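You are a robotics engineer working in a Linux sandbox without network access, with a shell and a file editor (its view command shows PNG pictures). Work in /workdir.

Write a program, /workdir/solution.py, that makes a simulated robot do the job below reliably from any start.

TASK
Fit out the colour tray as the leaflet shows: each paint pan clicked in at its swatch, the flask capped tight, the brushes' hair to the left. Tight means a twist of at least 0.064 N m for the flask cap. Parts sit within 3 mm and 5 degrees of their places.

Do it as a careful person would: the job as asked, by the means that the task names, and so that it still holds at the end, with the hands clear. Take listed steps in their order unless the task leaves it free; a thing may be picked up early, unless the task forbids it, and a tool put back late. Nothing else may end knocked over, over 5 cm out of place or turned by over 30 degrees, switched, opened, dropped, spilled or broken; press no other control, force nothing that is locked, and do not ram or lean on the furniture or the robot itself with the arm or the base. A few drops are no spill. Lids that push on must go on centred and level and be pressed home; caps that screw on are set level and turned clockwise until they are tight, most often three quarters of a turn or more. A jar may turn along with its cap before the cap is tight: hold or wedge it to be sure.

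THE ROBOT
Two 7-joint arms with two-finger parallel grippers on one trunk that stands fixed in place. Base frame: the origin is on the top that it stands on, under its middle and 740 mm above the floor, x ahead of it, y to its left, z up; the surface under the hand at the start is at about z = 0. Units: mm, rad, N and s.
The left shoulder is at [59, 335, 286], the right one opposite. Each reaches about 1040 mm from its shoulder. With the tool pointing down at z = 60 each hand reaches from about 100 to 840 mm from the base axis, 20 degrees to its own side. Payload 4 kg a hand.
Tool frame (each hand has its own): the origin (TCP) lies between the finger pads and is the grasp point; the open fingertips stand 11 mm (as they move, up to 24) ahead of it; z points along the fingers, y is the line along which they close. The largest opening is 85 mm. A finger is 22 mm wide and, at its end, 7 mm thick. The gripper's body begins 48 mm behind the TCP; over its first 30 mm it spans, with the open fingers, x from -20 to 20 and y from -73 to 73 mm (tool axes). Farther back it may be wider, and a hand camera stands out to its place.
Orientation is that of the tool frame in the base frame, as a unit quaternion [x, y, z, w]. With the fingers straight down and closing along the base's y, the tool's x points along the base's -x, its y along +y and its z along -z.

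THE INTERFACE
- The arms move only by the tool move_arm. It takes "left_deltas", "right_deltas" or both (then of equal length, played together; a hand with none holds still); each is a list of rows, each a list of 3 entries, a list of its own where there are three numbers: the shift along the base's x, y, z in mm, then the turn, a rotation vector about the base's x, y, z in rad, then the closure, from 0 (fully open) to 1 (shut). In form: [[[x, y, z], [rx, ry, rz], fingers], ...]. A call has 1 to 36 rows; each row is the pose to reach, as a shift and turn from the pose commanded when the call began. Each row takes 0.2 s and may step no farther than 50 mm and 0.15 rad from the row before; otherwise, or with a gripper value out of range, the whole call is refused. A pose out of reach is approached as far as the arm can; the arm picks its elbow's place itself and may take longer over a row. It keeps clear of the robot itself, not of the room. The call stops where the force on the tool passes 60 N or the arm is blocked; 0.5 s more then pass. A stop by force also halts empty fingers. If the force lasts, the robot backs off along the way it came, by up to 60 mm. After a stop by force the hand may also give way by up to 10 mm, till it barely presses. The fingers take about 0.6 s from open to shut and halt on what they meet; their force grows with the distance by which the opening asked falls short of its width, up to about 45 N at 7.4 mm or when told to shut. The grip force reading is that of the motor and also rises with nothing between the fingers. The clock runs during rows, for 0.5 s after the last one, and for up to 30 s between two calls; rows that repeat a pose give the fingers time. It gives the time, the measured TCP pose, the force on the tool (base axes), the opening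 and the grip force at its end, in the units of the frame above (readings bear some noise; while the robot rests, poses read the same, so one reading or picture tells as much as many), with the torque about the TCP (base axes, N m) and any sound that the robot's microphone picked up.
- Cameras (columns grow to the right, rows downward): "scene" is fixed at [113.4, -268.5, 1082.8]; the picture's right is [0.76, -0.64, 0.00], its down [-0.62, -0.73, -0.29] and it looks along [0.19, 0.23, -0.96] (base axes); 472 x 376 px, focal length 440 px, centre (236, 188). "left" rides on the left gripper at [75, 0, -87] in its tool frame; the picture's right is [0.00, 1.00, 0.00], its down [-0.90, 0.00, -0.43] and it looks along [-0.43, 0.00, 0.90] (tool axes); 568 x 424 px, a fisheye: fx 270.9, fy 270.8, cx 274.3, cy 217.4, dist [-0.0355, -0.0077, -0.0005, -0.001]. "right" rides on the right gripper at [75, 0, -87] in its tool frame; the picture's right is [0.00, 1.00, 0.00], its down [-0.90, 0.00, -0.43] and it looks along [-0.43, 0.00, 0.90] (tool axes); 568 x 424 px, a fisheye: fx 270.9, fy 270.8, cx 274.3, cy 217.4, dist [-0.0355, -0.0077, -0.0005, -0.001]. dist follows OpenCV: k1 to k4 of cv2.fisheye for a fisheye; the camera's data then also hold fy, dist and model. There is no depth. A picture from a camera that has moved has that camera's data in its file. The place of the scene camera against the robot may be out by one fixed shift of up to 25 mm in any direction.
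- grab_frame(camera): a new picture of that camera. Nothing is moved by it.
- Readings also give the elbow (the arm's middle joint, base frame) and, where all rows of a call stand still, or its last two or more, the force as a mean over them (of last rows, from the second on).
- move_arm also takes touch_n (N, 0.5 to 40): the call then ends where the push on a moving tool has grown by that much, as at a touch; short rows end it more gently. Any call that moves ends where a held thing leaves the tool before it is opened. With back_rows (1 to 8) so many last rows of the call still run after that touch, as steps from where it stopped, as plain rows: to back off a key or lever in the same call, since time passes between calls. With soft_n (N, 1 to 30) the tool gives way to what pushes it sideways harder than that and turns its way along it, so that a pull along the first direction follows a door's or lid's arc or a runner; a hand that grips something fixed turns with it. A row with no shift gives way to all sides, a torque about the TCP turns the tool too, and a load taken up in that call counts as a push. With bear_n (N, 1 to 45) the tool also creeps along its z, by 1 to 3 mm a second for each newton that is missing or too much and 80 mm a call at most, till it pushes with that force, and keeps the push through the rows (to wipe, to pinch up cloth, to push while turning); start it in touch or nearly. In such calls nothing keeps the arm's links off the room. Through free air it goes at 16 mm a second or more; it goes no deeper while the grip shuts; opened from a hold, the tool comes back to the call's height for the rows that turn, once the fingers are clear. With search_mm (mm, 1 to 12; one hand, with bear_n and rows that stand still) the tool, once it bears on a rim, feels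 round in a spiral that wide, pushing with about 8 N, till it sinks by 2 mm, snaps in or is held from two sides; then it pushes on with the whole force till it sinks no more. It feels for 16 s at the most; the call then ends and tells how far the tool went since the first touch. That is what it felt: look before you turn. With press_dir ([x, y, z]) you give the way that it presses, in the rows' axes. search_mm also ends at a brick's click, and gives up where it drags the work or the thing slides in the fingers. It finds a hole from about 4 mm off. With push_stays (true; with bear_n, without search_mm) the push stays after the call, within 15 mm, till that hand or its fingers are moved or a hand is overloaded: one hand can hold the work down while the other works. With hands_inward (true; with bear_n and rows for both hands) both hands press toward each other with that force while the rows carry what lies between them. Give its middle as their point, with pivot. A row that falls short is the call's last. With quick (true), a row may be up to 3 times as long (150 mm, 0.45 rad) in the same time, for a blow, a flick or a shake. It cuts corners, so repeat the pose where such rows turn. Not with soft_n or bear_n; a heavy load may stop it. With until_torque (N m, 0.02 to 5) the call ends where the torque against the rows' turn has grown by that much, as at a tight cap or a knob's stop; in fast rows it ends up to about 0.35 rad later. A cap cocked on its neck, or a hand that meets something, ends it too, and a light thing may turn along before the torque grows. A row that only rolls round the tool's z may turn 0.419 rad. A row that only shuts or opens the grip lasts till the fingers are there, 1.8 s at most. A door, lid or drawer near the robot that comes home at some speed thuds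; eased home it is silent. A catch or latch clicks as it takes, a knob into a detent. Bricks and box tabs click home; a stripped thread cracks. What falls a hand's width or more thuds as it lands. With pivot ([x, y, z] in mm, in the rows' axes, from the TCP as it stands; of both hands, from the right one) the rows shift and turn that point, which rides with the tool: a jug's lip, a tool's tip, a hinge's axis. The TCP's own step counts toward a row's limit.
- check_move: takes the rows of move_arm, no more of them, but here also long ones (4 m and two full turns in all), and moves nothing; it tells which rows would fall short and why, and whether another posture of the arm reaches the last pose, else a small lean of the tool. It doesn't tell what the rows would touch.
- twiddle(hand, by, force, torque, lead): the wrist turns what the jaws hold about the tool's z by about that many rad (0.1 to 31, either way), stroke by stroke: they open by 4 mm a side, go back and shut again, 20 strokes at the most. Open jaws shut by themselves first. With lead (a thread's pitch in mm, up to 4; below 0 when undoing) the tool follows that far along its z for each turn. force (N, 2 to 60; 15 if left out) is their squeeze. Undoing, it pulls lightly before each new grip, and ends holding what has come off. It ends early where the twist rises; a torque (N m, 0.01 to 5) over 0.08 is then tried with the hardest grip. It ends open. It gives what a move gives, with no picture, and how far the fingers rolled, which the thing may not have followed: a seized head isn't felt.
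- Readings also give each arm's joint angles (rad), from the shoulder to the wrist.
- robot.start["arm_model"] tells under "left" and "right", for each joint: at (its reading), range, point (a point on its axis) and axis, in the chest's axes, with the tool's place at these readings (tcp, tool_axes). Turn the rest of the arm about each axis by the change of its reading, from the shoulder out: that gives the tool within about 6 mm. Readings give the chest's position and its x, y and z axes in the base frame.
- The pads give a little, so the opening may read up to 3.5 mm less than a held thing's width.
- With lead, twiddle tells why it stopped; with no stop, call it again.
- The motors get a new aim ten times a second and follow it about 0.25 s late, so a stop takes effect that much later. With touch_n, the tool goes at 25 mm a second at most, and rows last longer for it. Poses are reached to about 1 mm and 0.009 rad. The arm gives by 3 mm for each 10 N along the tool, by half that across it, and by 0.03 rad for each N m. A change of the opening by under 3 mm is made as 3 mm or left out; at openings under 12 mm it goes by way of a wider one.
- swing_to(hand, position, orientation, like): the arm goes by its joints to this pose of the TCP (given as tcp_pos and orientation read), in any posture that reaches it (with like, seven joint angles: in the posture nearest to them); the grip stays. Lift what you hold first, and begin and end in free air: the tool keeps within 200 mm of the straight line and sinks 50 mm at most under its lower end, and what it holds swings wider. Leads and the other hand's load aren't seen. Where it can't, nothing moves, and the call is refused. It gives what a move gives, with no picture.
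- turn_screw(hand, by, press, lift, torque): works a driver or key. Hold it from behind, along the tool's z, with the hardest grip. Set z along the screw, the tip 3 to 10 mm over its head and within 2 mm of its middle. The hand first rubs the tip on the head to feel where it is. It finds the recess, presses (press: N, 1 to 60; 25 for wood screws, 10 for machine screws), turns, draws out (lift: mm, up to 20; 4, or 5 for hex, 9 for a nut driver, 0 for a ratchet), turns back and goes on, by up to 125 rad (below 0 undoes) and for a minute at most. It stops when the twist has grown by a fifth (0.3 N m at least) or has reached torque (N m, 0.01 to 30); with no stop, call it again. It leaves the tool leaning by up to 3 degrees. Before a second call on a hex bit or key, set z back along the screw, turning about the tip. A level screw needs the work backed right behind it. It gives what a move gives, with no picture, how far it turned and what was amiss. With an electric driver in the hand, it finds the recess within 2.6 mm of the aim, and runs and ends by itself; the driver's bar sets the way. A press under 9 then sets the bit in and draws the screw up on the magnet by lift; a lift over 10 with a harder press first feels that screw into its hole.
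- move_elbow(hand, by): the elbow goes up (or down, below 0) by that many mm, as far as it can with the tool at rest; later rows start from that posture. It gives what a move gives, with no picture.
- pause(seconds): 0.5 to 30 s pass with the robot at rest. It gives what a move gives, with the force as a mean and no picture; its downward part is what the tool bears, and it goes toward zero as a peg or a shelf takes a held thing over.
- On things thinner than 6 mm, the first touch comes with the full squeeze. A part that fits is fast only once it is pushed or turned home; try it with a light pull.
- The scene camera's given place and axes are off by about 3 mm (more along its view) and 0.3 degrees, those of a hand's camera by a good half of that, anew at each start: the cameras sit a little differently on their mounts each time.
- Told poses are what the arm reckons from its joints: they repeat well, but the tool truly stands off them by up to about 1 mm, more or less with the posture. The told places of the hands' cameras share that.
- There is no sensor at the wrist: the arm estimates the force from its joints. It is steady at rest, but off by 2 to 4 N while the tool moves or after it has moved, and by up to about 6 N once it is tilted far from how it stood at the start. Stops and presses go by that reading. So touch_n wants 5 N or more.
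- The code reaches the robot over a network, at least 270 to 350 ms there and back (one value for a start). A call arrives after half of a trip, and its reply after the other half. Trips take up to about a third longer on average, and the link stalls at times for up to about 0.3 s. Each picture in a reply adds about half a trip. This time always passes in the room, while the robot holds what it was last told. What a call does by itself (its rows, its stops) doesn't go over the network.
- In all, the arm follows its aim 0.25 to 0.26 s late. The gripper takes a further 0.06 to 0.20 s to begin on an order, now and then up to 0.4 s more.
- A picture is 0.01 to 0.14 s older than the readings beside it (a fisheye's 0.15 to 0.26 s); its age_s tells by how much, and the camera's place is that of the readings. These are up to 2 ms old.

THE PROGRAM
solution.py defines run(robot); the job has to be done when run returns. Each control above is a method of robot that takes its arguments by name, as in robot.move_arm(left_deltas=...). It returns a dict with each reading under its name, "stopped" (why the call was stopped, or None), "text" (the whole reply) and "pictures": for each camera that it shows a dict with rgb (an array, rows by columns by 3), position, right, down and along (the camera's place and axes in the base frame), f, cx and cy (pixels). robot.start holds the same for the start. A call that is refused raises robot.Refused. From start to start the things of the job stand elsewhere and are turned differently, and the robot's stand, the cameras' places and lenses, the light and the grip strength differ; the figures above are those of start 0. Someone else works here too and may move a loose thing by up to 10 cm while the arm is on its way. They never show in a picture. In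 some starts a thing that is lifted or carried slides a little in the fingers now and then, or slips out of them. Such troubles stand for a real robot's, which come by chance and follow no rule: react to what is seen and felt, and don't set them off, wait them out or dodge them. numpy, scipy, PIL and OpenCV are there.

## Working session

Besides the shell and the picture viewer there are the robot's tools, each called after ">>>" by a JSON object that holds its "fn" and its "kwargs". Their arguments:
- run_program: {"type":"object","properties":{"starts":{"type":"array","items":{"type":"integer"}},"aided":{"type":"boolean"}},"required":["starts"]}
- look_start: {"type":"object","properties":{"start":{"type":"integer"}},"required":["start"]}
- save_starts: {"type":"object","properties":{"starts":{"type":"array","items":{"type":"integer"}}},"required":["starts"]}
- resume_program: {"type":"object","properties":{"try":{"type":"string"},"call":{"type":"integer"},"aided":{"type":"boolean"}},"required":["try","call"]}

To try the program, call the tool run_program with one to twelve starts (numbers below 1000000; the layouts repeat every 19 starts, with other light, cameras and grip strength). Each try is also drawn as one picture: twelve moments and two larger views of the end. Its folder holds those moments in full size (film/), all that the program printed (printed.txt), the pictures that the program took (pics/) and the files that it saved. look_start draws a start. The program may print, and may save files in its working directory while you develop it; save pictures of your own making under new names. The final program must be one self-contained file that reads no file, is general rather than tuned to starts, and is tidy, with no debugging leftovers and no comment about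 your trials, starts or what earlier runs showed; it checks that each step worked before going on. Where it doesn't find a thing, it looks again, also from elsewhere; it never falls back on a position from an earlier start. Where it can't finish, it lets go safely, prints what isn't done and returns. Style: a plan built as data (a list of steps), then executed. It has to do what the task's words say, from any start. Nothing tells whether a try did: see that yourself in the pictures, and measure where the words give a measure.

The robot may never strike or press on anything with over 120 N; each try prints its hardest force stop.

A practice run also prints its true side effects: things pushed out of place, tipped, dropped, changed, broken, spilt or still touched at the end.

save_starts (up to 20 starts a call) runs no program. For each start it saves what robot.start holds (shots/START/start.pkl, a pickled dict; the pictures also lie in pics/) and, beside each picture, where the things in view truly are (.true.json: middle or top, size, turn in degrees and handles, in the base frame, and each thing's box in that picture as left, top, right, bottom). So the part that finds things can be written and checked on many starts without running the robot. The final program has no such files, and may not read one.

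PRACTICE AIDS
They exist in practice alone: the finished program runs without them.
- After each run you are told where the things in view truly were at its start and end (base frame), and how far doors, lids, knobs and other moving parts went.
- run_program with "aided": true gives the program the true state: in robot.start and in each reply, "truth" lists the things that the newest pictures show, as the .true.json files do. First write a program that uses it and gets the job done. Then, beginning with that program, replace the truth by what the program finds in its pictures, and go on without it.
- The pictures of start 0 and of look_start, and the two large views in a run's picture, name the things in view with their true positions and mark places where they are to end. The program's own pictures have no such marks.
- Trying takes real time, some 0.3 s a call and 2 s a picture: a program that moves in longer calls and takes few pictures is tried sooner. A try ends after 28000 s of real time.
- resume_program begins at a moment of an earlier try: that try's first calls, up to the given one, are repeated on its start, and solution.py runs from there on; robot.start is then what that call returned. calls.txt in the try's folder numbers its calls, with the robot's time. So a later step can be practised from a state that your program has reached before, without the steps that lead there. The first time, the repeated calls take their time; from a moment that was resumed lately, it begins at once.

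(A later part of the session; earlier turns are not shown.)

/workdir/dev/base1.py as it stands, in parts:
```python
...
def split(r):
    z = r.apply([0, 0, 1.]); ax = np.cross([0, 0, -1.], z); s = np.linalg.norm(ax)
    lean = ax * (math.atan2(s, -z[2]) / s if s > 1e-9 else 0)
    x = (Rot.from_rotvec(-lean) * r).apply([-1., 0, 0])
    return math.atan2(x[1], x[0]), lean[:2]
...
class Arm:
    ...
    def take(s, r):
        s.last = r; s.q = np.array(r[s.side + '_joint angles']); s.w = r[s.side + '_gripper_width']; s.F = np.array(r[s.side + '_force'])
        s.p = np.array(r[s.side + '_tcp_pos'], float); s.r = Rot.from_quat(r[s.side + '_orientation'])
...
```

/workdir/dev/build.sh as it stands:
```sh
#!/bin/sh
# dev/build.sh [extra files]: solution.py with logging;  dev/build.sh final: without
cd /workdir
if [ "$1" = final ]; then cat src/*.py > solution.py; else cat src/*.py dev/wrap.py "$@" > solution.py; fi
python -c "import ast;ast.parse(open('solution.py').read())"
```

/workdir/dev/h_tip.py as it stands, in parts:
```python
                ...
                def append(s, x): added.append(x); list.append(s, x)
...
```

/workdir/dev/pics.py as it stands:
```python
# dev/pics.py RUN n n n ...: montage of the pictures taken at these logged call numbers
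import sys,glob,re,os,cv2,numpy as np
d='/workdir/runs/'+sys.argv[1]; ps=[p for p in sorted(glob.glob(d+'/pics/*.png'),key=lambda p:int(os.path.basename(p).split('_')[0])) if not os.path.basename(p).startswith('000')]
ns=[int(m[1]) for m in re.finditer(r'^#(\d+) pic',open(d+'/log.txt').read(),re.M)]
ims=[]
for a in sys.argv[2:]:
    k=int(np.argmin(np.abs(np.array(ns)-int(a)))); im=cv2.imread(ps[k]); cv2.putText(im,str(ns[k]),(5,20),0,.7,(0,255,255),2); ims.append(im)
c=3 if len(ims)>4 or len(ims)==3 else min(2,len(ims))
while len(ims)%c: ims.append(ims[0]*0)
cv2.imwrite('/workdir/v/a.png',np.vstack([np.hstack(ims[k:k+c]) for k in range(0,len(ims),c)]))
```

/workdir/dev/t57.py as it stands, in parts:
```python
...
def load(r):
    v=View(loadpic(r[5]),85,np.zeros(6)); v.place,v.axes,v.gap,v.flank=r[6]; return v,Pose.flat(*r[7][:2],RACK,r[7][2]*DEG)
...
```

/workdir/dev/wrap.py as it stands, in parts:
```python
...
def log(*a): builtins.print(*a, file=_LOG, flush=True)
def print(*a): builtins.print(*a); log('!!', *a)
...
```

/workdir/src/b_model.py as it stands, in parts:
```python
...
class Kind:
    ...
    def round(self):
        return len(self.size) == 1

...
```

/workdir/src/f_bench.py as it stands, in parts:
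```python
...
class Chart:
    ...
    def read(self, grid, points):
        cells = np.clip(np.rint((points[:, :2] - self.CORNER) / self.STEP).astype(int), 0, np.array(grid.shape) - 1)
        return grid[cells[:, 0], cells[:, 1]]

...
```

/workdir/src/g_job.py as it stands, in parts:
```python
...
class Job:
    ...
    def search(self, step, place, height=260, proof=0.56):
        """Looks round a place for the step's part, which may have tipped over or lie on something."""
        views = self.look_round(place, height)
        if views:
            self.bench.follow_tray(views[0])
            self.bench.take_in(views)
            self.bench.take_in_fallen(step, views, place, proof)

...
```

```bash
cd /workdir && ls runs/047_start4005/pics | head -8; ls runs/047_start4005; python - <<'E'
import glob,json,os,re
d='runs/047_start4005'
calls=[l.split() for l in open(d+'/calls.txt')]
ps=sorted([p for p in glob.glob(d+'/pics/*.json') if not os.path.basename(p).startswith('000')],key=lambda p:int(os.path.basename(p).split('_')[0]))
print(len(ps),sum(c[3]=='grab_frame' for c in calls)); print(open(ps[0]).read()[:600])
k=0; out=''; t=0
for c in calls:
    dt=float(c[1])-t; t=float(c[1])
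    if c[3]=='grab_frame':
        j=json.load(open(ps[k])); k+=1
        print(out); out='#%s %s %s: '%(c[0],os.path.basename(ps[k-1])[:-5],[round(x) for x in j['position']])
    elif c[3]!='check_move': out+='%s%.1f '%('' if c[3]=='move_arm' else c[3]+' ',dt)
print(out)
E
grep -B3 -A12 "did not close" runs/048_start4001/log.txt | cut -c1-200; awk '/== purple/,/!!/' runs/048_start4001/log.txt | cut -c1-200
```

```text
000_left.json
000_left.png
000_right.json
000_right.png
000_scene.json
000_scene.png
007_right.json
007_right.png
calls.txt
film
film.png
pics
printed.txt
solution.py
70 70
{"position": [244.3, -317.4, 328.3], "right": [0.7101, 0.7041, -0.0032], "down": [0.6358, -0.6393, 0.4324], "along": [0.3024, -0.3091, -0.9017], "f": 270.9, "cx": 274.3, "cy": 217.4, "fy": 270.8, "dist": [-0.0355, -0.0077, -0.0005, -0.001], "model": "fisheye", "age_s": 0.233}
2.5 move_elbow 2.8 2.3 
#6 007_right [244, -317, 328]: 2.0 
#9 011_right [280, -285, 313]: 1.5 2.0 
#13 015_right [264, -123, 301]: move_elbow 3.3 1.7 1.3 
#18 021_right [209, -39, 277]: 3.9 
#21 025_right [414, -269, 340]: 2.3 2.5 
#26 032_left [243, 319, 327]: 2.0 
#29 035_left [281, 284, 312]: 1.6 2.1 
#33 040_left [262, 122, 300]: move_elbow 1.7 1.6 1.3 
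#38 046_left [210, 38, 277]: 3.9 
#41 050_left [413, 269, 339]: 2.3 5.0 
#46 057_right [291, 142, 140]: 1.9 2.0 3.1 
#51 063_right [367, -42, 157]: 2.3 2.9 1.5 2.8 1.4 
#58 072_right [117, 80, 115]: 2.0 1.9 2.2 1.9 1.5 1.6 1.8 
#68 084_right [217, 115, 139]: 1.9 1.8 3.5 
#73 090_right [366, -72, 157]: 2.5 1.4 1.6 2.8 
#79 098_right [468, 55, 140]: 1.9 1.7 2.8 
#84 104_right [364, -100, 156]: 2.2 3.3 1.4 3.0 
#90 111_right [411, 106, 140]: 2.0 2.0 3.2 
#95 117_right [362, -127, 158]: 2.2 8.0 1.5 3.6 5.6 
#103 128_left [463, 242, 140]: 1.9 1.9 4.7 
#108 133_left [360, -158, 156]: 2.5 1.5 1.5 4.6 
#114 141_left [233, 71, 139]: 1.9 1.8 3.8 
#119 146_left [366, -38, 157]: 2.5 1.7 1.5 1.4 2.6 1.1 5.8 1.0 
#129 158_left [254, 46, 139]: 1.9 1.7 2.7 
#134 163_left [312, -40, 157]: 2.4 1.5 1.4 4.6 
#140 170_left [540, 236, 140]: 1.9 1.7 2.7 1.0 1.7 
#148 179_left [410, 115, 260]: 1.5 
#151 182_left [466, 173, 260]: 2.2 
#154 185_left [353, 172, 261]: 1.2 1.7 1.2 
#159 191_left [353, 59, 260]: 1.2 move_elbow 1.1 1.3 
#164 196_left [466, 59, 261]: 4.3 
#167 200_left [474, 68, 139]: 1.9 1.7 3.2 
#172 205_left [309, -69, 157]: 2.4 1.5 1.5 2.6 
#178 212_left [292, 29, 143]: 2.0 1.8 2.9 
#183 217_left [307, -98, 156]: 2.3 4.4 1.4 3.5 
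#189 224_left [321, 181, 139]: 1.9 1.8 4.2 
#194 229_left [306, -126, 157]: 2.5 1.5 1.4 4.1 
#200 236_left [100, 20, 139]: 1.8 1.7 4.0 
#205 241_left [303, -155, 157]: 2.5 1.5 1.5 4.1 
#211 248_left [447, 106, 140]: 1.9 1.5 2.4 2.0 1.4 4.3 
#220 258_left [337, 185, 139]: 1.9 1.9 3.6 
#225 263_left [312, -34, 156]: 2.4 1.6 1.5 4.5 3.3 
#233 272_right [421, -430, 144]: 2.0 1.3 5.8 move_elbow 2.0 1.0 
#240 280_right [309, -84, 157]: 2.3 17.6 1.8 5.1 
#246 287_right [361, -520, 140]: 1.9 2.0 5.1 
#251 292_right [247, -113, 154]: 3.4 3.7 1.5 3.2 
#257 299_right [210, -183, 104]: 2.3 2.0 4.0 2.0 1.5 4.2 
#266 309_right [214, 4, 155]: 2.3 1.9 4.0 
#271 314_right [337, -153, 161]: 2.2 7.0 1.4 2.6 
#277 320_right [370, -245, 170]: 3.0 2.0 3.0 
#282 326_right [304, -149, 170]: 2.6 4.7 1.6 2.6 
#288 332_right [326, -304, 180]: 3.1 2.0 3.8 
#293 338_right [365, -91, 176]: 2.5 8.6 1.4 2.6 1.4 
#300 345_right [287, -260, 106]: 2.1 2.0 3.0 2.1 1.4 2.6 
#309 355_right [393, -401, 140]: 2.1 2.0 4.0 
#314 360_right [364, -90, 186]: 1.6 10.9 twiddle 45.1 2.0 1.2 1.4 1.4 3.2 
#324 371_right [486, -68, 149]: 2.0 1.4 3.7 
#329 376_right [251, -118, 186]: 3.4 1.5 3.1 
#334 381_right [450, -59, 150]: 2.1 1.5 3.6 
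#339 387_right [223, -116, 186]: 3.4 1.4 2.0 
#344 392_right [294, -39, 261]: 1.4 
#347 395_right [352, 17, 261]: 1.7 
#350 398_right [238, 18, 261]: 1.8 
#353 401_right [238, -98, 260]: 1.7 
#356 404_right [351, -96, 261]: 1.6 
#359 407_right [287, -195, 261]: 1.3 
#362 410_right [344, -138, 260]: 1.6 
#365 413_right [230, -137, 262]: 1.5 1.2 
#369 417_right [230, -251, 260]: 1.7 
#372 420_right [344, -251, 261]: 3.2 2.7 
#90 149.7 l 2 {'touch_n': 12} [568.8 187.7  30.6] [-188.3    0. ] w 44.0 F [0.1 0.3 0.7] Mz 0.08   q [ 28  49  22  89 -23  46  11]
#91 151.9 l 1  [570.1 187.2  34.4] [-188.3    0.2] w 21.9 F [-0.8  0.   2.3] Mz 0.02 stopped in row 1 (left hand): the held thing left the tool  q [ 28  48  22  89 -23  46  11]
#92 153.3 l 1  [570.2 187.2  34.3] [-188.3    0.2] w 42.9 F [-0.5  0.1  1.8] Mz 0.03   q [ 28  48  22  89 -23  46  11]
!! purple pan: the fingers did not close on it; trying again
#93 154.7 l 2  [569.9 187.8 110.4] [-188.3    0.3] w 42.9 F [0.  0.3 0.3] Mz 0.12   q [ 30  41  24  86 -19  55   8]
#95 156.5 l 3  [499.4 198.4 167.7] [-188.4    4. ] w 85.3 F [1.7 0.4 0.5] Mz -0.05   q [ 35  27  27 101 -15  50   5]
#96 pic left 
#98 158.9 l 3  [540.5 259.1 182. ] [-188.4   -6.3] w 85.3 F [ 0.2 -0.6  1.4] Mz 0.0   q [ 24  36  27  82 -16  71  14]
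#99 pic left 
#101 161.7 l 4  [467.3 252.1 154.6] [-188.    17.8] w 85.3 F [1.7 1.6 0.7] Mz -0.09   q [ 46  19  44 124 -32  26  29]
#102 pic left 
#104 164.4 l 4  [459.  139.5 156.3] [-188.    14.9] w 85.3 F [2.2 1.  1.8] Mz -0.07   q [ 65  25  49 116 -28  34   8]
#105 pic left 
#107 167.1 l 4  [536.7 144.4 187.4] [-188.4  -10.1] w 85.3 F [ 2.4 -0.1 -0.2] Mz 0.06   q [ 34  41  28  71 -19  81   2]
#108 pic left 
   tray False None
== purple pan cpu 19
#86 143.2 r 16  [ 459.7 -330.1  479.8] [-246.1   -0.3] w 40.8 F [ 0.3 -1.1 -0.3] Mz 0.04   q [ 26  15  41  59 -10 109 -55]
   take [567.2 189.4   0. ] 169.2 (19, 30) q0.80 3 left w 30 lean 0 direct
#88 147.4 l 15  [566.6 189.3  51.5] [-191.1    0. ] w 44.0 F [ 0.2 -1.9  0.8] Mz 0.02   q [ 28  46  22  89 -22  48  13]
#89 pic left 
   sight ('[568.9 187.4   0. ] 171.7', 'share 0.98', array([  5., -55.,  25.]))
#90 149.7 l 2 {'touch_n': 12} [568.8 187.7  30.6] [-188.3    0. ] w 44.0 F [0.1 0.3 0.7] Mz 0.08   q [ 28  49  22  89 -23  46  11]
#91 151.9 l 1  [570.1 187.2  34.4] [-188.3    0.2] w 21.9 F [-0.8  0.   2.3] Mz 0.02 stopped in row 1 (left hand): the held thing left the tool  q [ 28  48  22  89 -23  46  11]
#92 153.3 l 1  [570.2 187.2  34.3] [-188.3    0.2] w 42.9 F [-0.5  0.1  1.8] Mz 0.03   q [ 28  48  22  89 -23  46  11]
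!! purple pan: the fingers did not close on it; trying again
```

```bash
cd /workdir && python dev/pics.py 048_start4001 89 96 99 108; awk '/!! purple/,/== blue pan/' runs/048_start4001/log.txt | grep -v "pic left" | cut -c1-200 | tail -14; grep -l "did not close" runs/0[34]*/log.txt; grep -h -B4 "did not close" runs/03[4-7]*/log.txt runs/04[35]*/log.txt | cut -c1-170
```

```text
   fallen 5 views at [567.2 189.4   0. ] ('[569.8 190.3   0.1] 0.0', (19, 30), 11, '0.76', 'tilt 0')
   take [568.6 189.5   0. ] -5.4 (19, 30) q0.80 4 left w 30 lean 0 direct
#110 179.5 l 6  [568.5 189.9  52.4] [-185.2   -0. ] w 43.2 F [0.8 1.1 0.5] Mz 0.08   q [ 31  47  26  88 -25  49  10]
   sight ('[570.4 189.5   0. ] -7.3', 'share 1.00', array([  4., -55.,  25.]))
#112 182.0 l 2 {'touch_n': 12} [569.7 189.9  30. ] [-187.3   -0.1] w 43.2 F [1.4 0.7 0.3] Mz 0.11   q [ 30  49  26  89 -28  47  14]
#113 183.8 l 1  [569.8 189.8  30.3] [-187.3    0. ] w 30.0 F [1.3 0.7 0.2] Mz 0.1   q [ 30  49  26  89 -28  47  14]
#115 188.7 l 18  [241.1  33.3  68.8] [-179.    -0.2] w 30.0 F [ 0.6 -0.1 -0.3] Mz 0.09   q [ 81  30  31 124 -30  32 -28]
   tray True share 0.91 seen 0.48 dz -0.6
   held [ 0.6  0.  30.3] -> [ 0.6  0.  30.3] part at [241.6  33.4  38.5] 1.0 tray [257.2 -21.3   0. ] 1.4
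#117 191.6 l 2 {'touch_n': 8} [239.7  33.3  45.9] [-178.6    0.2] w 30.0 F [2.  0.3 1.5] Mz 0.15 stopped in row 2 (left hand): touch  q [ 79  33  28 125 -33  27 -26]
#118 193.0 l 1 {'touch_n': 18} [239.5  33.8  43.2] [-178.5    0.2] w 30.0 F [ 0.3  0.1 -4.5] Mz 0.04 stopped in row 1 (left hand): touch ['heard: snap'] q [ 79  33  27 125 -33  27 -26]
#119 195.3 l 2  [239.8  33.9  80.4] [-178.5    0.1] w 40.8 F [ 1.7  0.4 -0.8] Mz 0.0   q [ 83  28  33 124 -28  33 -30]
   seat True above 1.6
== blue pan cpu 30
runs/030_start2027/log.txt
runs/031_start2028/log.txt
runs/032_start2021/log.txt
runs/032_start2027/log.txt
runs/032_start2028/log.txt
runs/034_start2036/log.txt
runs/034_start2037/log.txt
runs/035_start1022/log.txt
runs/037_start2056/log.txt
runs/048_start4001/log.txt
   sight ('[ 285.4 -383.8    0. ] 101.4', 'share 0.41', array([39., 38., 24.]))
#437 790.1 l 3 {'touch_n': 12} [ 283.4 -374.6   31.5] [-78.6 -31.9] w 48.1 F [-0.1  0.7  2.7] Mz 0.11   q [  75   57    8   77  -39   17 -138]
#438 791.6 l 1  [ 283.6 -374.7   31.3] [-78.7 -31.9] w 36.5 F [-0.9 -0.4  2.8] Mz 0.15   q [  75   57    8   77  -39   17 -138]
#439 792.8 l 1  [ 283.6 -374.6   31.2] [-78.7 -31.9] w 48.1 F [-0.9 -0.1  2.5] Mz 0.15   q [  75   57    8   77  -39   17 -138]
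!! front cup: the fingers did not close on it
--
   sight ('[ 481.1 -178.7   11.5] 89.5', 'share 0.59', array([-44., -33.,   0.]))
#314 592.3 r 2 {'touch_n': 12} [ 480.9 -178.4   36.1] [-90.2   0. ] w 22.4 F [ 1.  -0.4 -0.2] Mz 0.24   q [ 21  40   2 105  -3  33  73]
#315 593.7 r 1  [ 480.9 -178.4   36.5] [-90.2   0. ] w 18.6 F [ 1.2 -0.2  0.2] Mz 0.25   q [ 21  40   2 105  -3  33  73]
#316 595.4 r 1  [ 480.9 -178.4   36.5] [-90.2   0. ] w 21.7 F [ 1.  -0.3 -0.3] Mz 0.26   q [ 21  40   2 106  -3  33  73]
!! blue brush: the fingers did not close on it
--
   sight ('[218.4 183.   11.5] -59.2', 'share 0.54', array([55.,  2.,  0.]))
#729 1277.8 r 2 {'touch_n': 12} [218.1 183.   35.2] [-59.4   0.2] w 22.8 F [-1.7 -0.8 -0.5] Mz 0.07   q [70 48 -3 86  3 44 44]
#730 1279.1 r 1  [218.1 183.   35.4] [-58.9   0.2] w 0.0 F [-1.9 -1.  -0.4] Mz 0.06   q [70 48 -3 86  3 44 45]
#731 1280.5 r 1  [218.  182.9  35.3] [-58.9   0.2] w 22.1 F [-1.9 -1.  -0.4] Mz 0.06   q [70 48 -3 86  3 44 45]
!! red brush: the fingers did not close on it
--
   sight ('[225.8 171.4  11.5] -60.2', 'share 0.44', array([55.,  6.,  0.]))
#755 1323.5 r 2 {'touch_n': 12} [225.4 170.9  35.7] [-240.    -0.2] w 22.1 F [0.5 0.  0.4] Mz 0.15   q [  86   49   25   89  -26   47 -110]
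#756 1324.9 r 1  [225.5 171.   35.9] [-240.    -0.2] w 0.0 F [0.4 0.  0.4] Mz 0.13   q [  86   49   25   89  -26   47 -110]
#757 1326.1 r 1  [225.5 171.   35.9] [-240.    -0.2] w 22.1 F [0.4 0.  0.4] Mz 0.13   q [  86   49   25   89  -26   47 -110]
!! red brush: the fingers did not close on it
--
   sight ('[326.6 185.    0. ] 110.3', 'share 0.99', array([-55.,  -5.,  18.]))
#141 239.4 r 2 {'touch_n': 12} [326.5 184.9  31. ] [-249.5    0.1] w 44.0 F [ 0.2  1.9 -1.6] Mz -0.13   q [ 87  62  52  77 -50  64 -98]
#142 241.2 r 1  [326.9 186.3  34.6] [-249.5    0.1] w 22.8 F [-0.2  1.3 -0.4] Mz -0.12 stopped in row 1 (right hand): the held thing left the tool  q [ 88  61  52  77 -50
#143 242.6 r 1  [326.9 186.2  34.5] [-249.5   -0.1] w 42.8 F [-0.4  1.4 -0.8] Mz -0.14   q [ 87  61  52  77 -50  64 -98]
!! teal pan: the fingers did not close on it
```

View /workdir/v/a.png

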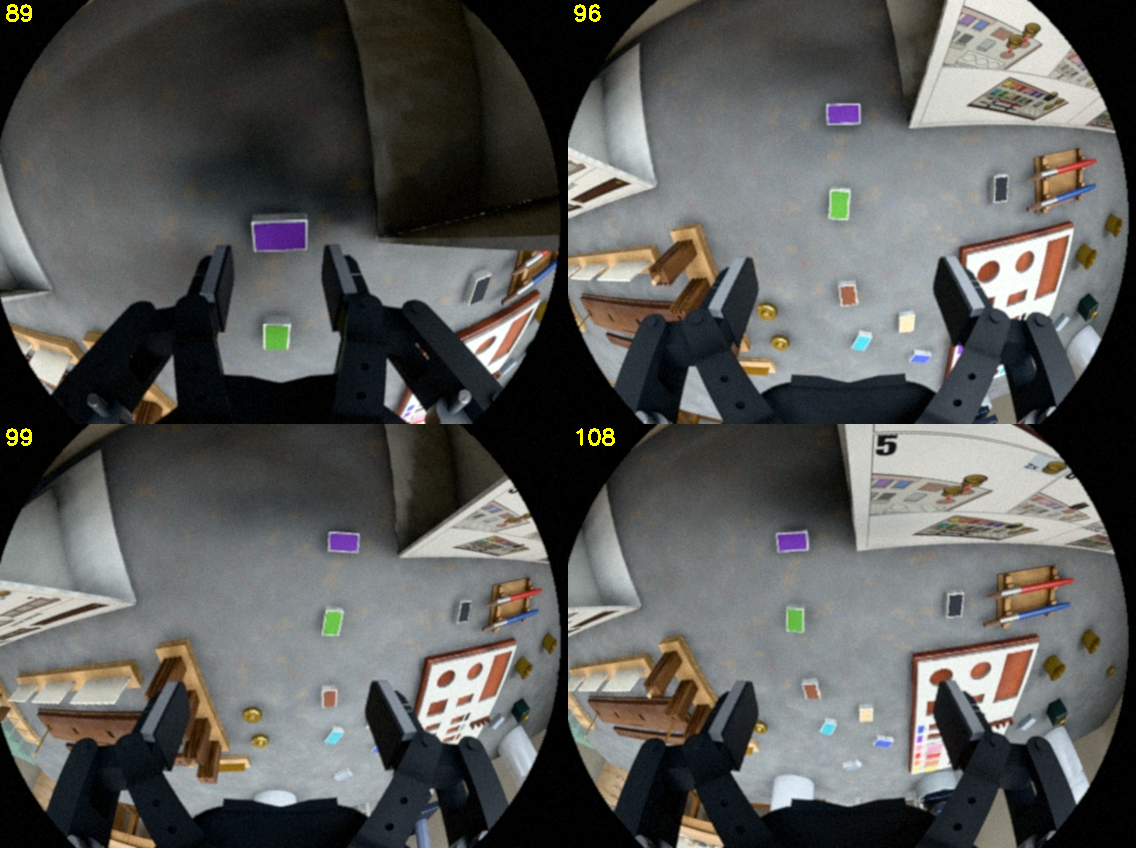

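```bash
cd /workdir && cat > dev/t68.py <<'E'
import re,glob,sys,numpy as np,collections
rows=[]
for pat in sys.argv[1:]:
  for d in sorted(glob.glob('runs/'+pat+'*')):
    try: L=[l for l in open(d+'/log.txt').read().split('\n') if 'vias' not in l and ' check ' not in l]
    except: continue
    step=None
    for i,l in enumerate(L):
        if l.startswith('== '): step=l[3:].split(' cpu')[0]
        if l.startswith('   take'): take=l
        if "'touch_n': 12}" in l and L[i-1].startswith('   sight'):
            def P(l): return np.array(re.search(r'\[([^]]*)\] \[',l)[1].split(),float)
            def W(l): return float(re.search(r' w (\S+)',l)[1])
            try: a,b=P(l),P(L[i+1])
            except: continue
            out='ok'
            for m in L[i+1:i+25]:
                if m.startswith(('== ','   take')): break
                if m.startswith('!!'): out=m.split(': ')[1][:22]; break
            held=next((m for m in L[i+1:i+25] if m.startswith('   held')),'')
            rows.append((d[5:],step.split()[-1],take.split()[-2],a[2],b[2]-a[2],W(L[i+1]),out,take.split()[-4]))
c=collections.Counter((r[1],r[6]) for r in rows)
for k in sorted(c): print(k,c[k])
pan=[r for r in rows if r[1]=='pan' and r[2]=='0' and r[7]=='30' and 28<r[3]<32]
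for name,sel in (('ok',[r for r in pan if r[6]=='ok']),('slip',[r for r in pan if 'slipped' in r[6]])):
    z=np.array([r[3] for r in sel]); dz=np.array([r[4] for r in sel]); w=np.array([r[5] for r in sel])
    print(name,len(sel),'z %.2f+-%.2f dz %.2f+-%.2f w %.2f+-%.2f'%(z.mean(),z.std(),dz.mean(),dz.std(),w.mean(),w.std()))
for r in pan:
    if r[6]!='ok' or r[4]>0.9: print(r[0],'%.1f %+.1f w%.1f'%r[3:6],r[6])
for lo in np.arange(28.8,31.6,.4):
    s=[r for r in pan if lo<=r[3]<lo+.4]
    if s: print('%.1f'%lo,len(s),'dz %.2f'%np.mean([r[4] for r in s]),'bad',sum(r[6]!='ok' for r in s))
E
python dev/t68.py 028 029 034 036 037 043 045 048
```

```text
Traceback (most recent call last):
  File "/workdir/dev/t68.py", line 19, in <module>
    if m.startswith('!!'): out=m.split(': ')[1][:22]; break
                               ~~~~~~~~~~~~~^^^
IndexError: list index out of range
```

```bash
cd /workdir && sed -i "s/out=m.split(': ')\[1\]\[:22\]/out=m.split(': ')[-1][:22]/" dev/t68.py && python dev/t68.py 028 029 034 036 037 043 045 048
```

```text
('brush', 'ok') 83
('brush', 'pink pan (it lies in i') 1
('brush', 'the fingers did not cl') 1
('cap', '!! time cap') 1
('cap', 'it could not be seated') 1
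('cap', 'ok') 72
('cup', 'it slipped out of the ') 2
('cup', 'ok') 107
('cup', 'the fingers did not cl') 1
('eraser', 'it could not be seated') 1
('eraser', 'it slipped out of the ') 1
('eraser', 'ok') 51
('flask', 'it could not be seated') 2
('flask', 'it slipped out of the ') 4
('flask', 'ok') 54
('pan', 'it could not be seated') 1
('pan', 'it slipped out of the ') 24
('pan', 'ok') 572
('pan', 'the fingers did not cl') 2
('tile', 'it could not be seated') 1
('tile', 'it slipped out of the ') 2
('tile', 'ok') 53
ok 502 z 30.18+-0.38 dz 0.25+-0.31 w 30.01+-0.13
slip 23 z 30.24+-0.41 dz 0.19+-0.30 w 30.04+-0.18
028_start2026 29.9 +0.2 w29.9 it slipped out of the 
028_start2026 29.2 +0.9 w29.9 ok
029_start2015 30.5 +0.5 w30.4 it slipped out of the 
029_start2019 29.9 +1.1 w30.1 ok
029_start2023 30.5 +0.9 w30.0 it slipped out of the 
029_start2023 30.2 +0.2 w30.0 it slipped out of the 
029_start2027 30.8 +0.1 w29.9 it slipped out of the 
029_start2029 29.6 +1.2 w30.0 ok
034_start2033 29.4 +1.0 w29.9 ok
034_start2033 29.4 +1.2 w30.2 ok
034_start2036 30.7 +0.1 w30.0 it slipped out of the 
034_start2036 29.3 +1.2 w30.0 ok
034_start2036 30.7 -0.4 w30.0 it slipped out of the 
034_start2037 29.6 +1.1 w30.0 ok
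034_start2037 30.1 +0.3 w30.0 it slipped out of the 
034_start2037 29.7 +1.1 w30.0 ok
034_start2038 30.3 +0.6 w30.0 it slipped out of the 
034_start2038 30.1 +0.1 w30.0 it slipped out of the 
036_start2042 29.9 +1.2 w30.0 ok
036_start2042 31.1 +0.5 w30.5 it slipped out of the 
036_start2045 30.1 -0.2 w30.0 it slipped out of the 
036_start2045 31.0 -0.3 w30.0 it slipped out of the 
037_start2049 30.0 +0.3 w30.5 it slipped out of the 
037_start2050 29.5 +1.2 w30.0 ok
037_start2053 29.9 +1.1 w30.0 ok
037_start2054 30.5 -0.1 w30.1 it slipped out of the 
037_start2054 29.5 +0.1 w30.1 it slipped out of the 
037_start2054 30.1 +0.2 w30.1 it slipped out of the 
037_start2056 31.0 +3.6 w22.8 the fingers did not cl
037_start2057 29.8 +0.4 w29.9 it slipped out of the 
037_start2057 29.7 +0.4 w29.9 it slipped out of the 
037_start2058 29.5 +1.3 w30.0 ok
043_start3006 30.0 +0.2 w30.0 it could not be seated
043_start3006 30.2 +1.1 w30.4 ok
045_start22 29.8 +0.0 w29.9 it slipped out of the 
045_start22 29.8 +0.4 w29.9 it slipped out of the 
045_start22 30.1 +0.2 w29.9 it slipped out of the 
048_start4001 29.3 +1.4 w30.0 ok
048_start4001 30.6 +3.8 w21.9 the fingers did not cl
048_start4001 29.5 +1.6 w30.5 ok
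048_start4001 29.3 +1.0 w30.0 ok
048_start4005 30.0 +1.2 w29.9 ok
048_start4005 30.2 -0.2 w29.9 it slipped out of the 
28.8 1 dz 0.50 bad 0
29.2 24 dz 0.70 bad 1
29.6 113 dz 0.38 bad 5
30.0 220 dz 0.23 bad 10
30.4 130 dz 0.15 bad 6
30.8 39 dz 0.14 bad 4
31.2 1 dz 0.50 bad 0
```

```bash
cd /workdir && python - <<'E'
import re,glob,numpy as np,collections
c=collections.defaultdict(list)
for d in sorted(glob.glob('runs/03[4-7]*')+glob.glob('runs/04[358]*')):
    for l in open(d+'/log.txt'):
        m=re.match(r'#(\d+) [\d.]+ [lr] (\S+) (\{.*?\})? ?\[.* F \[([^]]*)\] Mz \S+ (.*) q \[',l)
        if m:
            F=np.linalg.norm(np.array(m[4].split(),float)); key=re.sub(r'\d+$','',m[2])+re.sub(r"'by': [^,]*,|'hand': '\w+',|'position.*",'',m[3] or '')
            c[key].append((F,d[5:],m[1],m[5][:90]))
for k,v in c.items():
    v.sort(reverse=True); print(k,len(v),'med %.0f'%np.median([x[0] for x in v]),[('%.0f'%x[0],x[1],x[2]) for x in v[:3]])
    s=collections.Counter(re.sub(r'[\d.]+','',x[3].split('hand): ')[-1])[:50] for x in v); print('    ',s.most_common(6))
E
sed -n 117,130p runs/047_start4005/calls.txt
```

```text
 6839 med 2 [('14', '037_start2049', '204'), ('9', '037_start2054', '278'), ('6', '034_start2038', '172')]
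     [(' ', 6561), (" ['head pan, tilt: [-, ]']", 242), ('the held thing left the tool ', 31), ("the held thing left the tool ['head pan, tilt: [-,", 3), (" ['heard: snap']", 2)]
move_elbow{ 'by': 150} 227 med 2 [('5', '043_start3013', '13'), ('4', '036_start2046', '308'), ('4', '043_start3013', '298')]
     [(" ['left hand out of reach, approached as far as th", 115), (" ['right hand out of reach, approached as far as t", 111), (" ['head pan, tilt: [-, ]']", 1)]
{'touch_n': 12} 1016 med 2 [('9', '045_start22', '253'), ('5', '034_start2038', '174'), ('5', '037_start2053', '205')]
     [(' ', 977), (" ['head pan, tilt: [-, ]']", 33), ('touch ', 5), ("touch ['head pan, tilt: [-, ]']", 1)]
{'touch_n': 8} 482 med 2 [('11', '045_start22', '393'), ('10', '043_start3006', '184'), ('9', '037_start2057', '274')]
     [('touch ', 398), ("touch ['heard: snap']", 65), ("touch ['head pan, tilt: [-, ]']", 11), (' ', 6), ("touch ['head pan, tilt: [-, ]', 'heard: snap']", 1), ('the held thing left the tool ', 1)]
{'touch_n': 18} 184 med 2 [('5', '048_start4001', '50'), ('5', '036_start2048', '171'), ('5', '036_start2046', '109')]
     [("touch ['heard: snap']", 175), ("touch ['head pan, tilt: [-, ]', 'heard: snap']", 6), ('touch ', 3)]
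{'bear_n': 20, 'search_mm': 3.5} 241 med 2 [('13', '037_start2051', '123'), ('12', '036_start2045', '50'), ('12', '034_start2037', '185')]
     [('it sank and bears again, or is held from two sides', 232), (" ['the left tool went since the first touch: [-, ,", 4), (" ['the right tool went since the first touch: [-, ", 3), (" ['the left tool went since the first touch: [-, -", 2)]
{'touch_n': 7} 291 med 2 [('9', '037_start2053', '287'), ('7', '034_start2038', '556'), ('7', '034_start2034', '295')]
     [('touch ', 258), (' ', 26), ("touch ['head pan, tilt: [-, ]']", 6), (" ['head pan, tilt: [-, ]']", 1)]
{'bear_n': 10, 'search_mm': 3.5} 60 med 3 [('15', '037_start2050', '209'), ('15', '045_start22', '404'), ('14', '036_start2041', '227')]
     [('it sank and bears again, or is held from two sides', 42), (" ['the right tool went since the first touch: [-, ", 8), (" ['the right tool went since the first touch: [, -", 4), (" ['the right tool went since the first touch: [, ,", 3), (" ['the left tool went since the first touch: [-, ,", 3)]
{'touch_n': 6} 206 med 2 [('6', '036_start2041', '281'), ('6', '037_start2055', '305'), ('6', '043_start3027', '294')]
     [('touch ', 181), (' ', 14), ("touch ['head pan, tilt: [-, ]']", 11)]
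{'bear_n': 8, 'search_mm': 3.5} 7 med 4 [('11', '037_start2051', '273'), ('10', '045_start22', '491'), ('7', '043_start3013', '252')]
     [('it sank and bears again, or is held from two sides', 4), (" ['the right tool went since the first touch: [, ,", 2), (" ['the right tool went since the first touch: [-, ", 1)]
twiddle{  'force': 25, 'torque': 0.128, 'lead': 2.5} 41 med 2 [('4', '037_start2053', '274'), ('4', '035_start1033', '265'), ('4', '043_start3013', '253')]
     [('the twist at the wrist rose to the torque asked fo', 41)]
twiddle{  'force': 25, 'lead': -2.5} 1 med 2 [('2', '034_start2036', '548')]
     [("it has come off its thread and is still held ['fin", 1)]
swing_to{  2 med 2 [('3', '037_start2057', '387'), ('2', '037_start2056', '366')]
     [(' ', 2)]
{'touch_n': 20} 1 med 3 [('3', '043_start3006', '188')]
     [("touch ['heard: snap']", 1)]
117 204.1 s check_move
118 207.9 s move_arm
119 208.2 s grab_frame
120 210.7 s move_arm
121 212.4 s move_arm
122 213.9 s move_arm
123 215.3 s move_arm
124 217.9 s move_arm
125 219.0 s move_arm
126 220.1 s check_move
127 225.9 s move_arm
128 226.9 s move_arm
129 227.2 s grab_frame
130 229.1 s move_arm
```

```bash
cd /workdir && cat > solution.py <<'E'
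def run(robot):
    print(robot.start['stopped'], robot.start['left_force'], robot.start['left_tcp_pos'])
    print([l for l in robot.start['text'].split('\n') if not l.startswith(('left_', 'right_', 'chest'))])
E
```

```text
(no output)
```

>>> {"fn": "resume_program", "kwargs": {"try": "047_start4005", "call": 124}}

```text
start 4005: the program ran to its end; ended at 218 s after 0 calls; force stops 0; side effects: none; picture: runs/049_start4005/film.png
truly, at the start (base frame, mm): colour tray middle [308.0, -96.0, 17.0], turned -93.0 degrees; square water flask middle [307.0, -377.0, 26.0], turned -103.0 degrees; brass dipper cup middle [143.0, -24.0, 14.0], turned -160.0 degrees; brass dipper cup middle [124.0, -267.0, 14.0], turned -179.0 degrees; putty eraser middle [396.0, -360.0, 8.0], turned 109.0 degrees; china mixing tile middle [297.0, -479.0, 8.0], turned 147.0 degrees; red pocket brush middle [506.0, 5.0, 16.0], turned -103.0 degrees; blue pocket brush middle [470.0, 13.0, 16.0], turned -103.0 degrees; yellow paint pan middle [249.0, 206.0, 6.0], turned -58.0 degrees; orange paint pan middle [86.0, 178.0, 6.0], turned -71.0 degrees; red paint pan middle [460.0, 131.0, 6.0], turned -81.0 degrees; pink paint pan middle [377.0, 174.0, 6.0], turned -61.0 degrees; purple paint pan middle [448.0, 316.0, 6.0], turned -81.0 degrees; blue paint pan middle [159.0, 55.0, 6.0], turned 12.0 degrees; teal paint pan middle [232.0, 117.0, 6.0], turned 107.0 degrees; green paint pan middle [466.0, 222.0, 6.0], turned 12.0 degrees
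truly, at the end (base frame, mm): colour tray middle [306.0, -97.0, 17.0], turned -93.0 degrees; square water flask middle [307.0, -377.0, 26.0], turned -103.0 degrees; brass dipper cup middle [143.0, -24.0, 14.0], turned -160.0 degrees; brass dipper cup middle [124.0, -267.0, 14.0], turned -179.0 degrees; putty eraser middle [396.0, -360.0, 8.0], turned 109.0 degrees; china mixing tile middle [297.0, -479.0, 8.0], turned 147.0 degrees; red pocket brush middle [506.0, 5.0, 16.0], turned -103.0 degrees; blue pocket brush middle [470.0, 13.0, 16.0], turned -103.0 degrees; yellow paint pan middle [368.0, 32.0, 20.0], turned -93.0 degrees; orange paint pan middle [367.0, 3.0, 20.0], turned -93.0 degrees; red paint pan middle [365.0, -26.0, 20.0], turned -93.0 degrees; pink paint pan middle [364.0, -55.0, 20.0], turned -93.0 degrees; purple paint pan middle [362.0, -84.0, 20.0], turned -93.0 degrees; blue paint pan middle [361.0, -113.0, 20.0], turned 87.0 degrees; teal paint pan middle [232.0, 117.0, 6.0], turned 107.0 degrees; green paint pan middle [466.0, 222.0, 6.0], turned 12.0 degrees
stopped in row 1 (left hand): the force on the tool changed by as much as was asked; the commanded pose now lies on the row's line, as far along as the tool got [-0.9, 0.0, 0.6] [362.4, -112.6, 50.1]
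['time_s: 217.9', "left joints allow a turn about the tool's z of: [6.283, -1.396]", 'heard: snap', "stopped in row 1 (left hand): the force on the tool changed by as much as was asked; the commanded pose now lies on the row's line, as far along as the tool got"]
```

```bash
cd /workdir && cp final_047.py solution.py
```

```text
(no output)
```

```bash
cd /workdir && grep -n twiddle runs/047*/calls.txt | head -12; for d in runs/047*; do grep -B1 twiddle $d/calls.txt | awk '{printf "%s ", $2-t; t=$2} END{print ""}'; done | cut -d' ' -f2- | tr '\n' ' '; cat > solution.py <<'E'
def run(robot):
    print(robot.start['stopped'], robot.start['right_force'], robot.start['right_tcp_pos'])
    print([l for l in robot.start['text'].split('\n') if not l.startswith(('left_', 'right_', 'chest'))])
E
```

```text
runs/047_start4000/calls.txt:290:290 598.6 s twiddle
runs/047_start4001/calls.txt:334:334 664.0 s twiddle
runs/047_start4002/calls.txt:318:318 710.4 s twiddle
runs/047_start4003/calls.txt:620:620 1109.1 s twiddle
runs/047_start4004/calls.txt:248:248 510.9 s twiddle
runs/047_start4005/calls.txt:317:317 641.3 s twiddle
runs/047_start4006/calls.txt:363:363 675.5 s twiddle
runs/047_start4007/calls.txt:261:261 519.7 s twiddle
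runs/047_start4008/calls.txt:295:295 592.0 s twiddle
runs/047_start4009/calls.txt:315:315 653.9 s twiddle
45.2  44.3  44.8  44.4  53.8  45.1  44.8  44.7  44.8  46  
```

>>> {"fn": "resume_program", "kwargs": {"try": "047_start4005", "call": 317}}

```text
start 4005: the program ran to its end; ended at 682 s after 0 calls; force stops 0; side effects: ct flask is still touched; picture: runs/050_start4005/film.png
truly, at the start (base frame, mm): colour tray middle [308.0, -96.0, 17.0], turned -93.0 degrees; square water flask middle [307.0, -377.0, 26.0], turned -103.0 degrees; brass dipper cup middle [143.0, -24.0, 14.0], turned -160.0 degrees; brass dipper cup middle [124.0, -267.0, 14.0], turned -179.0 degrees; putty eraser middle [396.0, -360.0, 8.0], turned 109.0 degrees; china mixing tile middle [297.0, -479.0, 8.0], turned 147.0 degrees; red pocket brush middle [506.0, 5.0, 16.0], turned -103.0 degrees; blue pocket brush middle [470.0, 13.0, 16.0], turned -103.0 degrees; yellow paint pan middle [249.0, 206.0, 6.0], turned -58.0 degrees; orange paint pan middle [86.0, 178.0, 6.0], turned -71.0 degrees; red paint pan middle [460.0, 131.0, 6.0], turned -81.0 degrees; pink paint pan middle [377.0, 174.0, 6.0], turned -61.0 degrees; purple paint pan middle [448.0, 316.0, 6.0], turned -81.0 degrees; blue paint pan middle [159.0, 55.0, 6.0], turned 12.0 degrees; teal paint pan middle [232.0, 117.0, 6.0], turned 107.0 degrees; green paint pan middle [466.0, 222.0, 6.0], turned 12.0 degrees
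truly, at the end (base frame, mm): colour tray middle [311.0, -88.0, 17.0], turned -95.0 degrees; square water flask middle [364.0, -165.0, 44.0], turned -97.0 degrees; brass dipper cup middle [363.0, -224.0, 33.0], turned -74.0 degrees; brass dipper cup middle [365.0, -316.0, 14.0], turned 149.0 degrees; putty eraser middle [303.0, -159.0, 27.0], turned -93.0 degrees; china mixing tile middle [241.0, -181.0, 27.0], turned -94.0 degrees; red pocket brush middle [506.0, 5.0, 16.0], turned -103.0 degrees; blue pocket brush middle [470.0, 13.0, 16.0], turned -103.0 degrees; yellow paint pan middle [376.0, 39.0, 20.0], turned -95.0 degrees; orange paint pan middle [374.0, 10.0, 20.0], turned -94.0 degrees; red paint pan middle [371.0, -19.0, 20.0], turned -94.0 degrees; pink paint pan middle [369.0, -48.0, 20.0], turned -95.0 degrees; purple paint pan middle [367.0, -77.0, 20.0], turned -95.0 degrees; blue paint pan middle [364.0, -106.0, 20.0], turned 86.0 degrees; teal paint pan middle [322.0, 44.0, 20.0], turned 85.0 degrees; green paint pan middle [319.0, 19.0, 24.0], turned -5.0 degrees
the grip shut on nothing [0.1, -0.5, 2.8] [359.1, -160.4, 95.2]
['time_s: 682.2', 'fingers rolled: 1.239', 'strokes: 2', 'stopped: the grip shut on nothing']
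```

```bash
cd /workdir && cp final_047.py solution.py
```

```text
(no output)
```

```bash
cd /workdir; grep -h -o "stopped in[^[]*" runs/01[5-9]*/log.txt runs/02*/log.txt | sed 's/[0-9.]\+/N/g; s/(left hand)//; s/(right hand)//' | cut -c1-150 | sort | uniq -c | sort -rn | head -12; dev/build.sh
```

```text
    296 stopped in row N : touch  q 
    269 stopped in row N : touch 
    108 stopped in row N : it sank and bears again, or is held from two sides 
      6 stopped in row N : the held thing left the tool  q 
      6 stopped in row N : the held thing left the tool 
      4 stopped in row N : the arm was blocked (upper arm on something outside) 
      3 stopped in row N : the held thing left the tool; the commanded pose is now the measured one
      2 stopped in row N : the arm was blocked (hand on something outside) 
      1 stopped in row N : the arm was blocked (forearm on something outside) 
```

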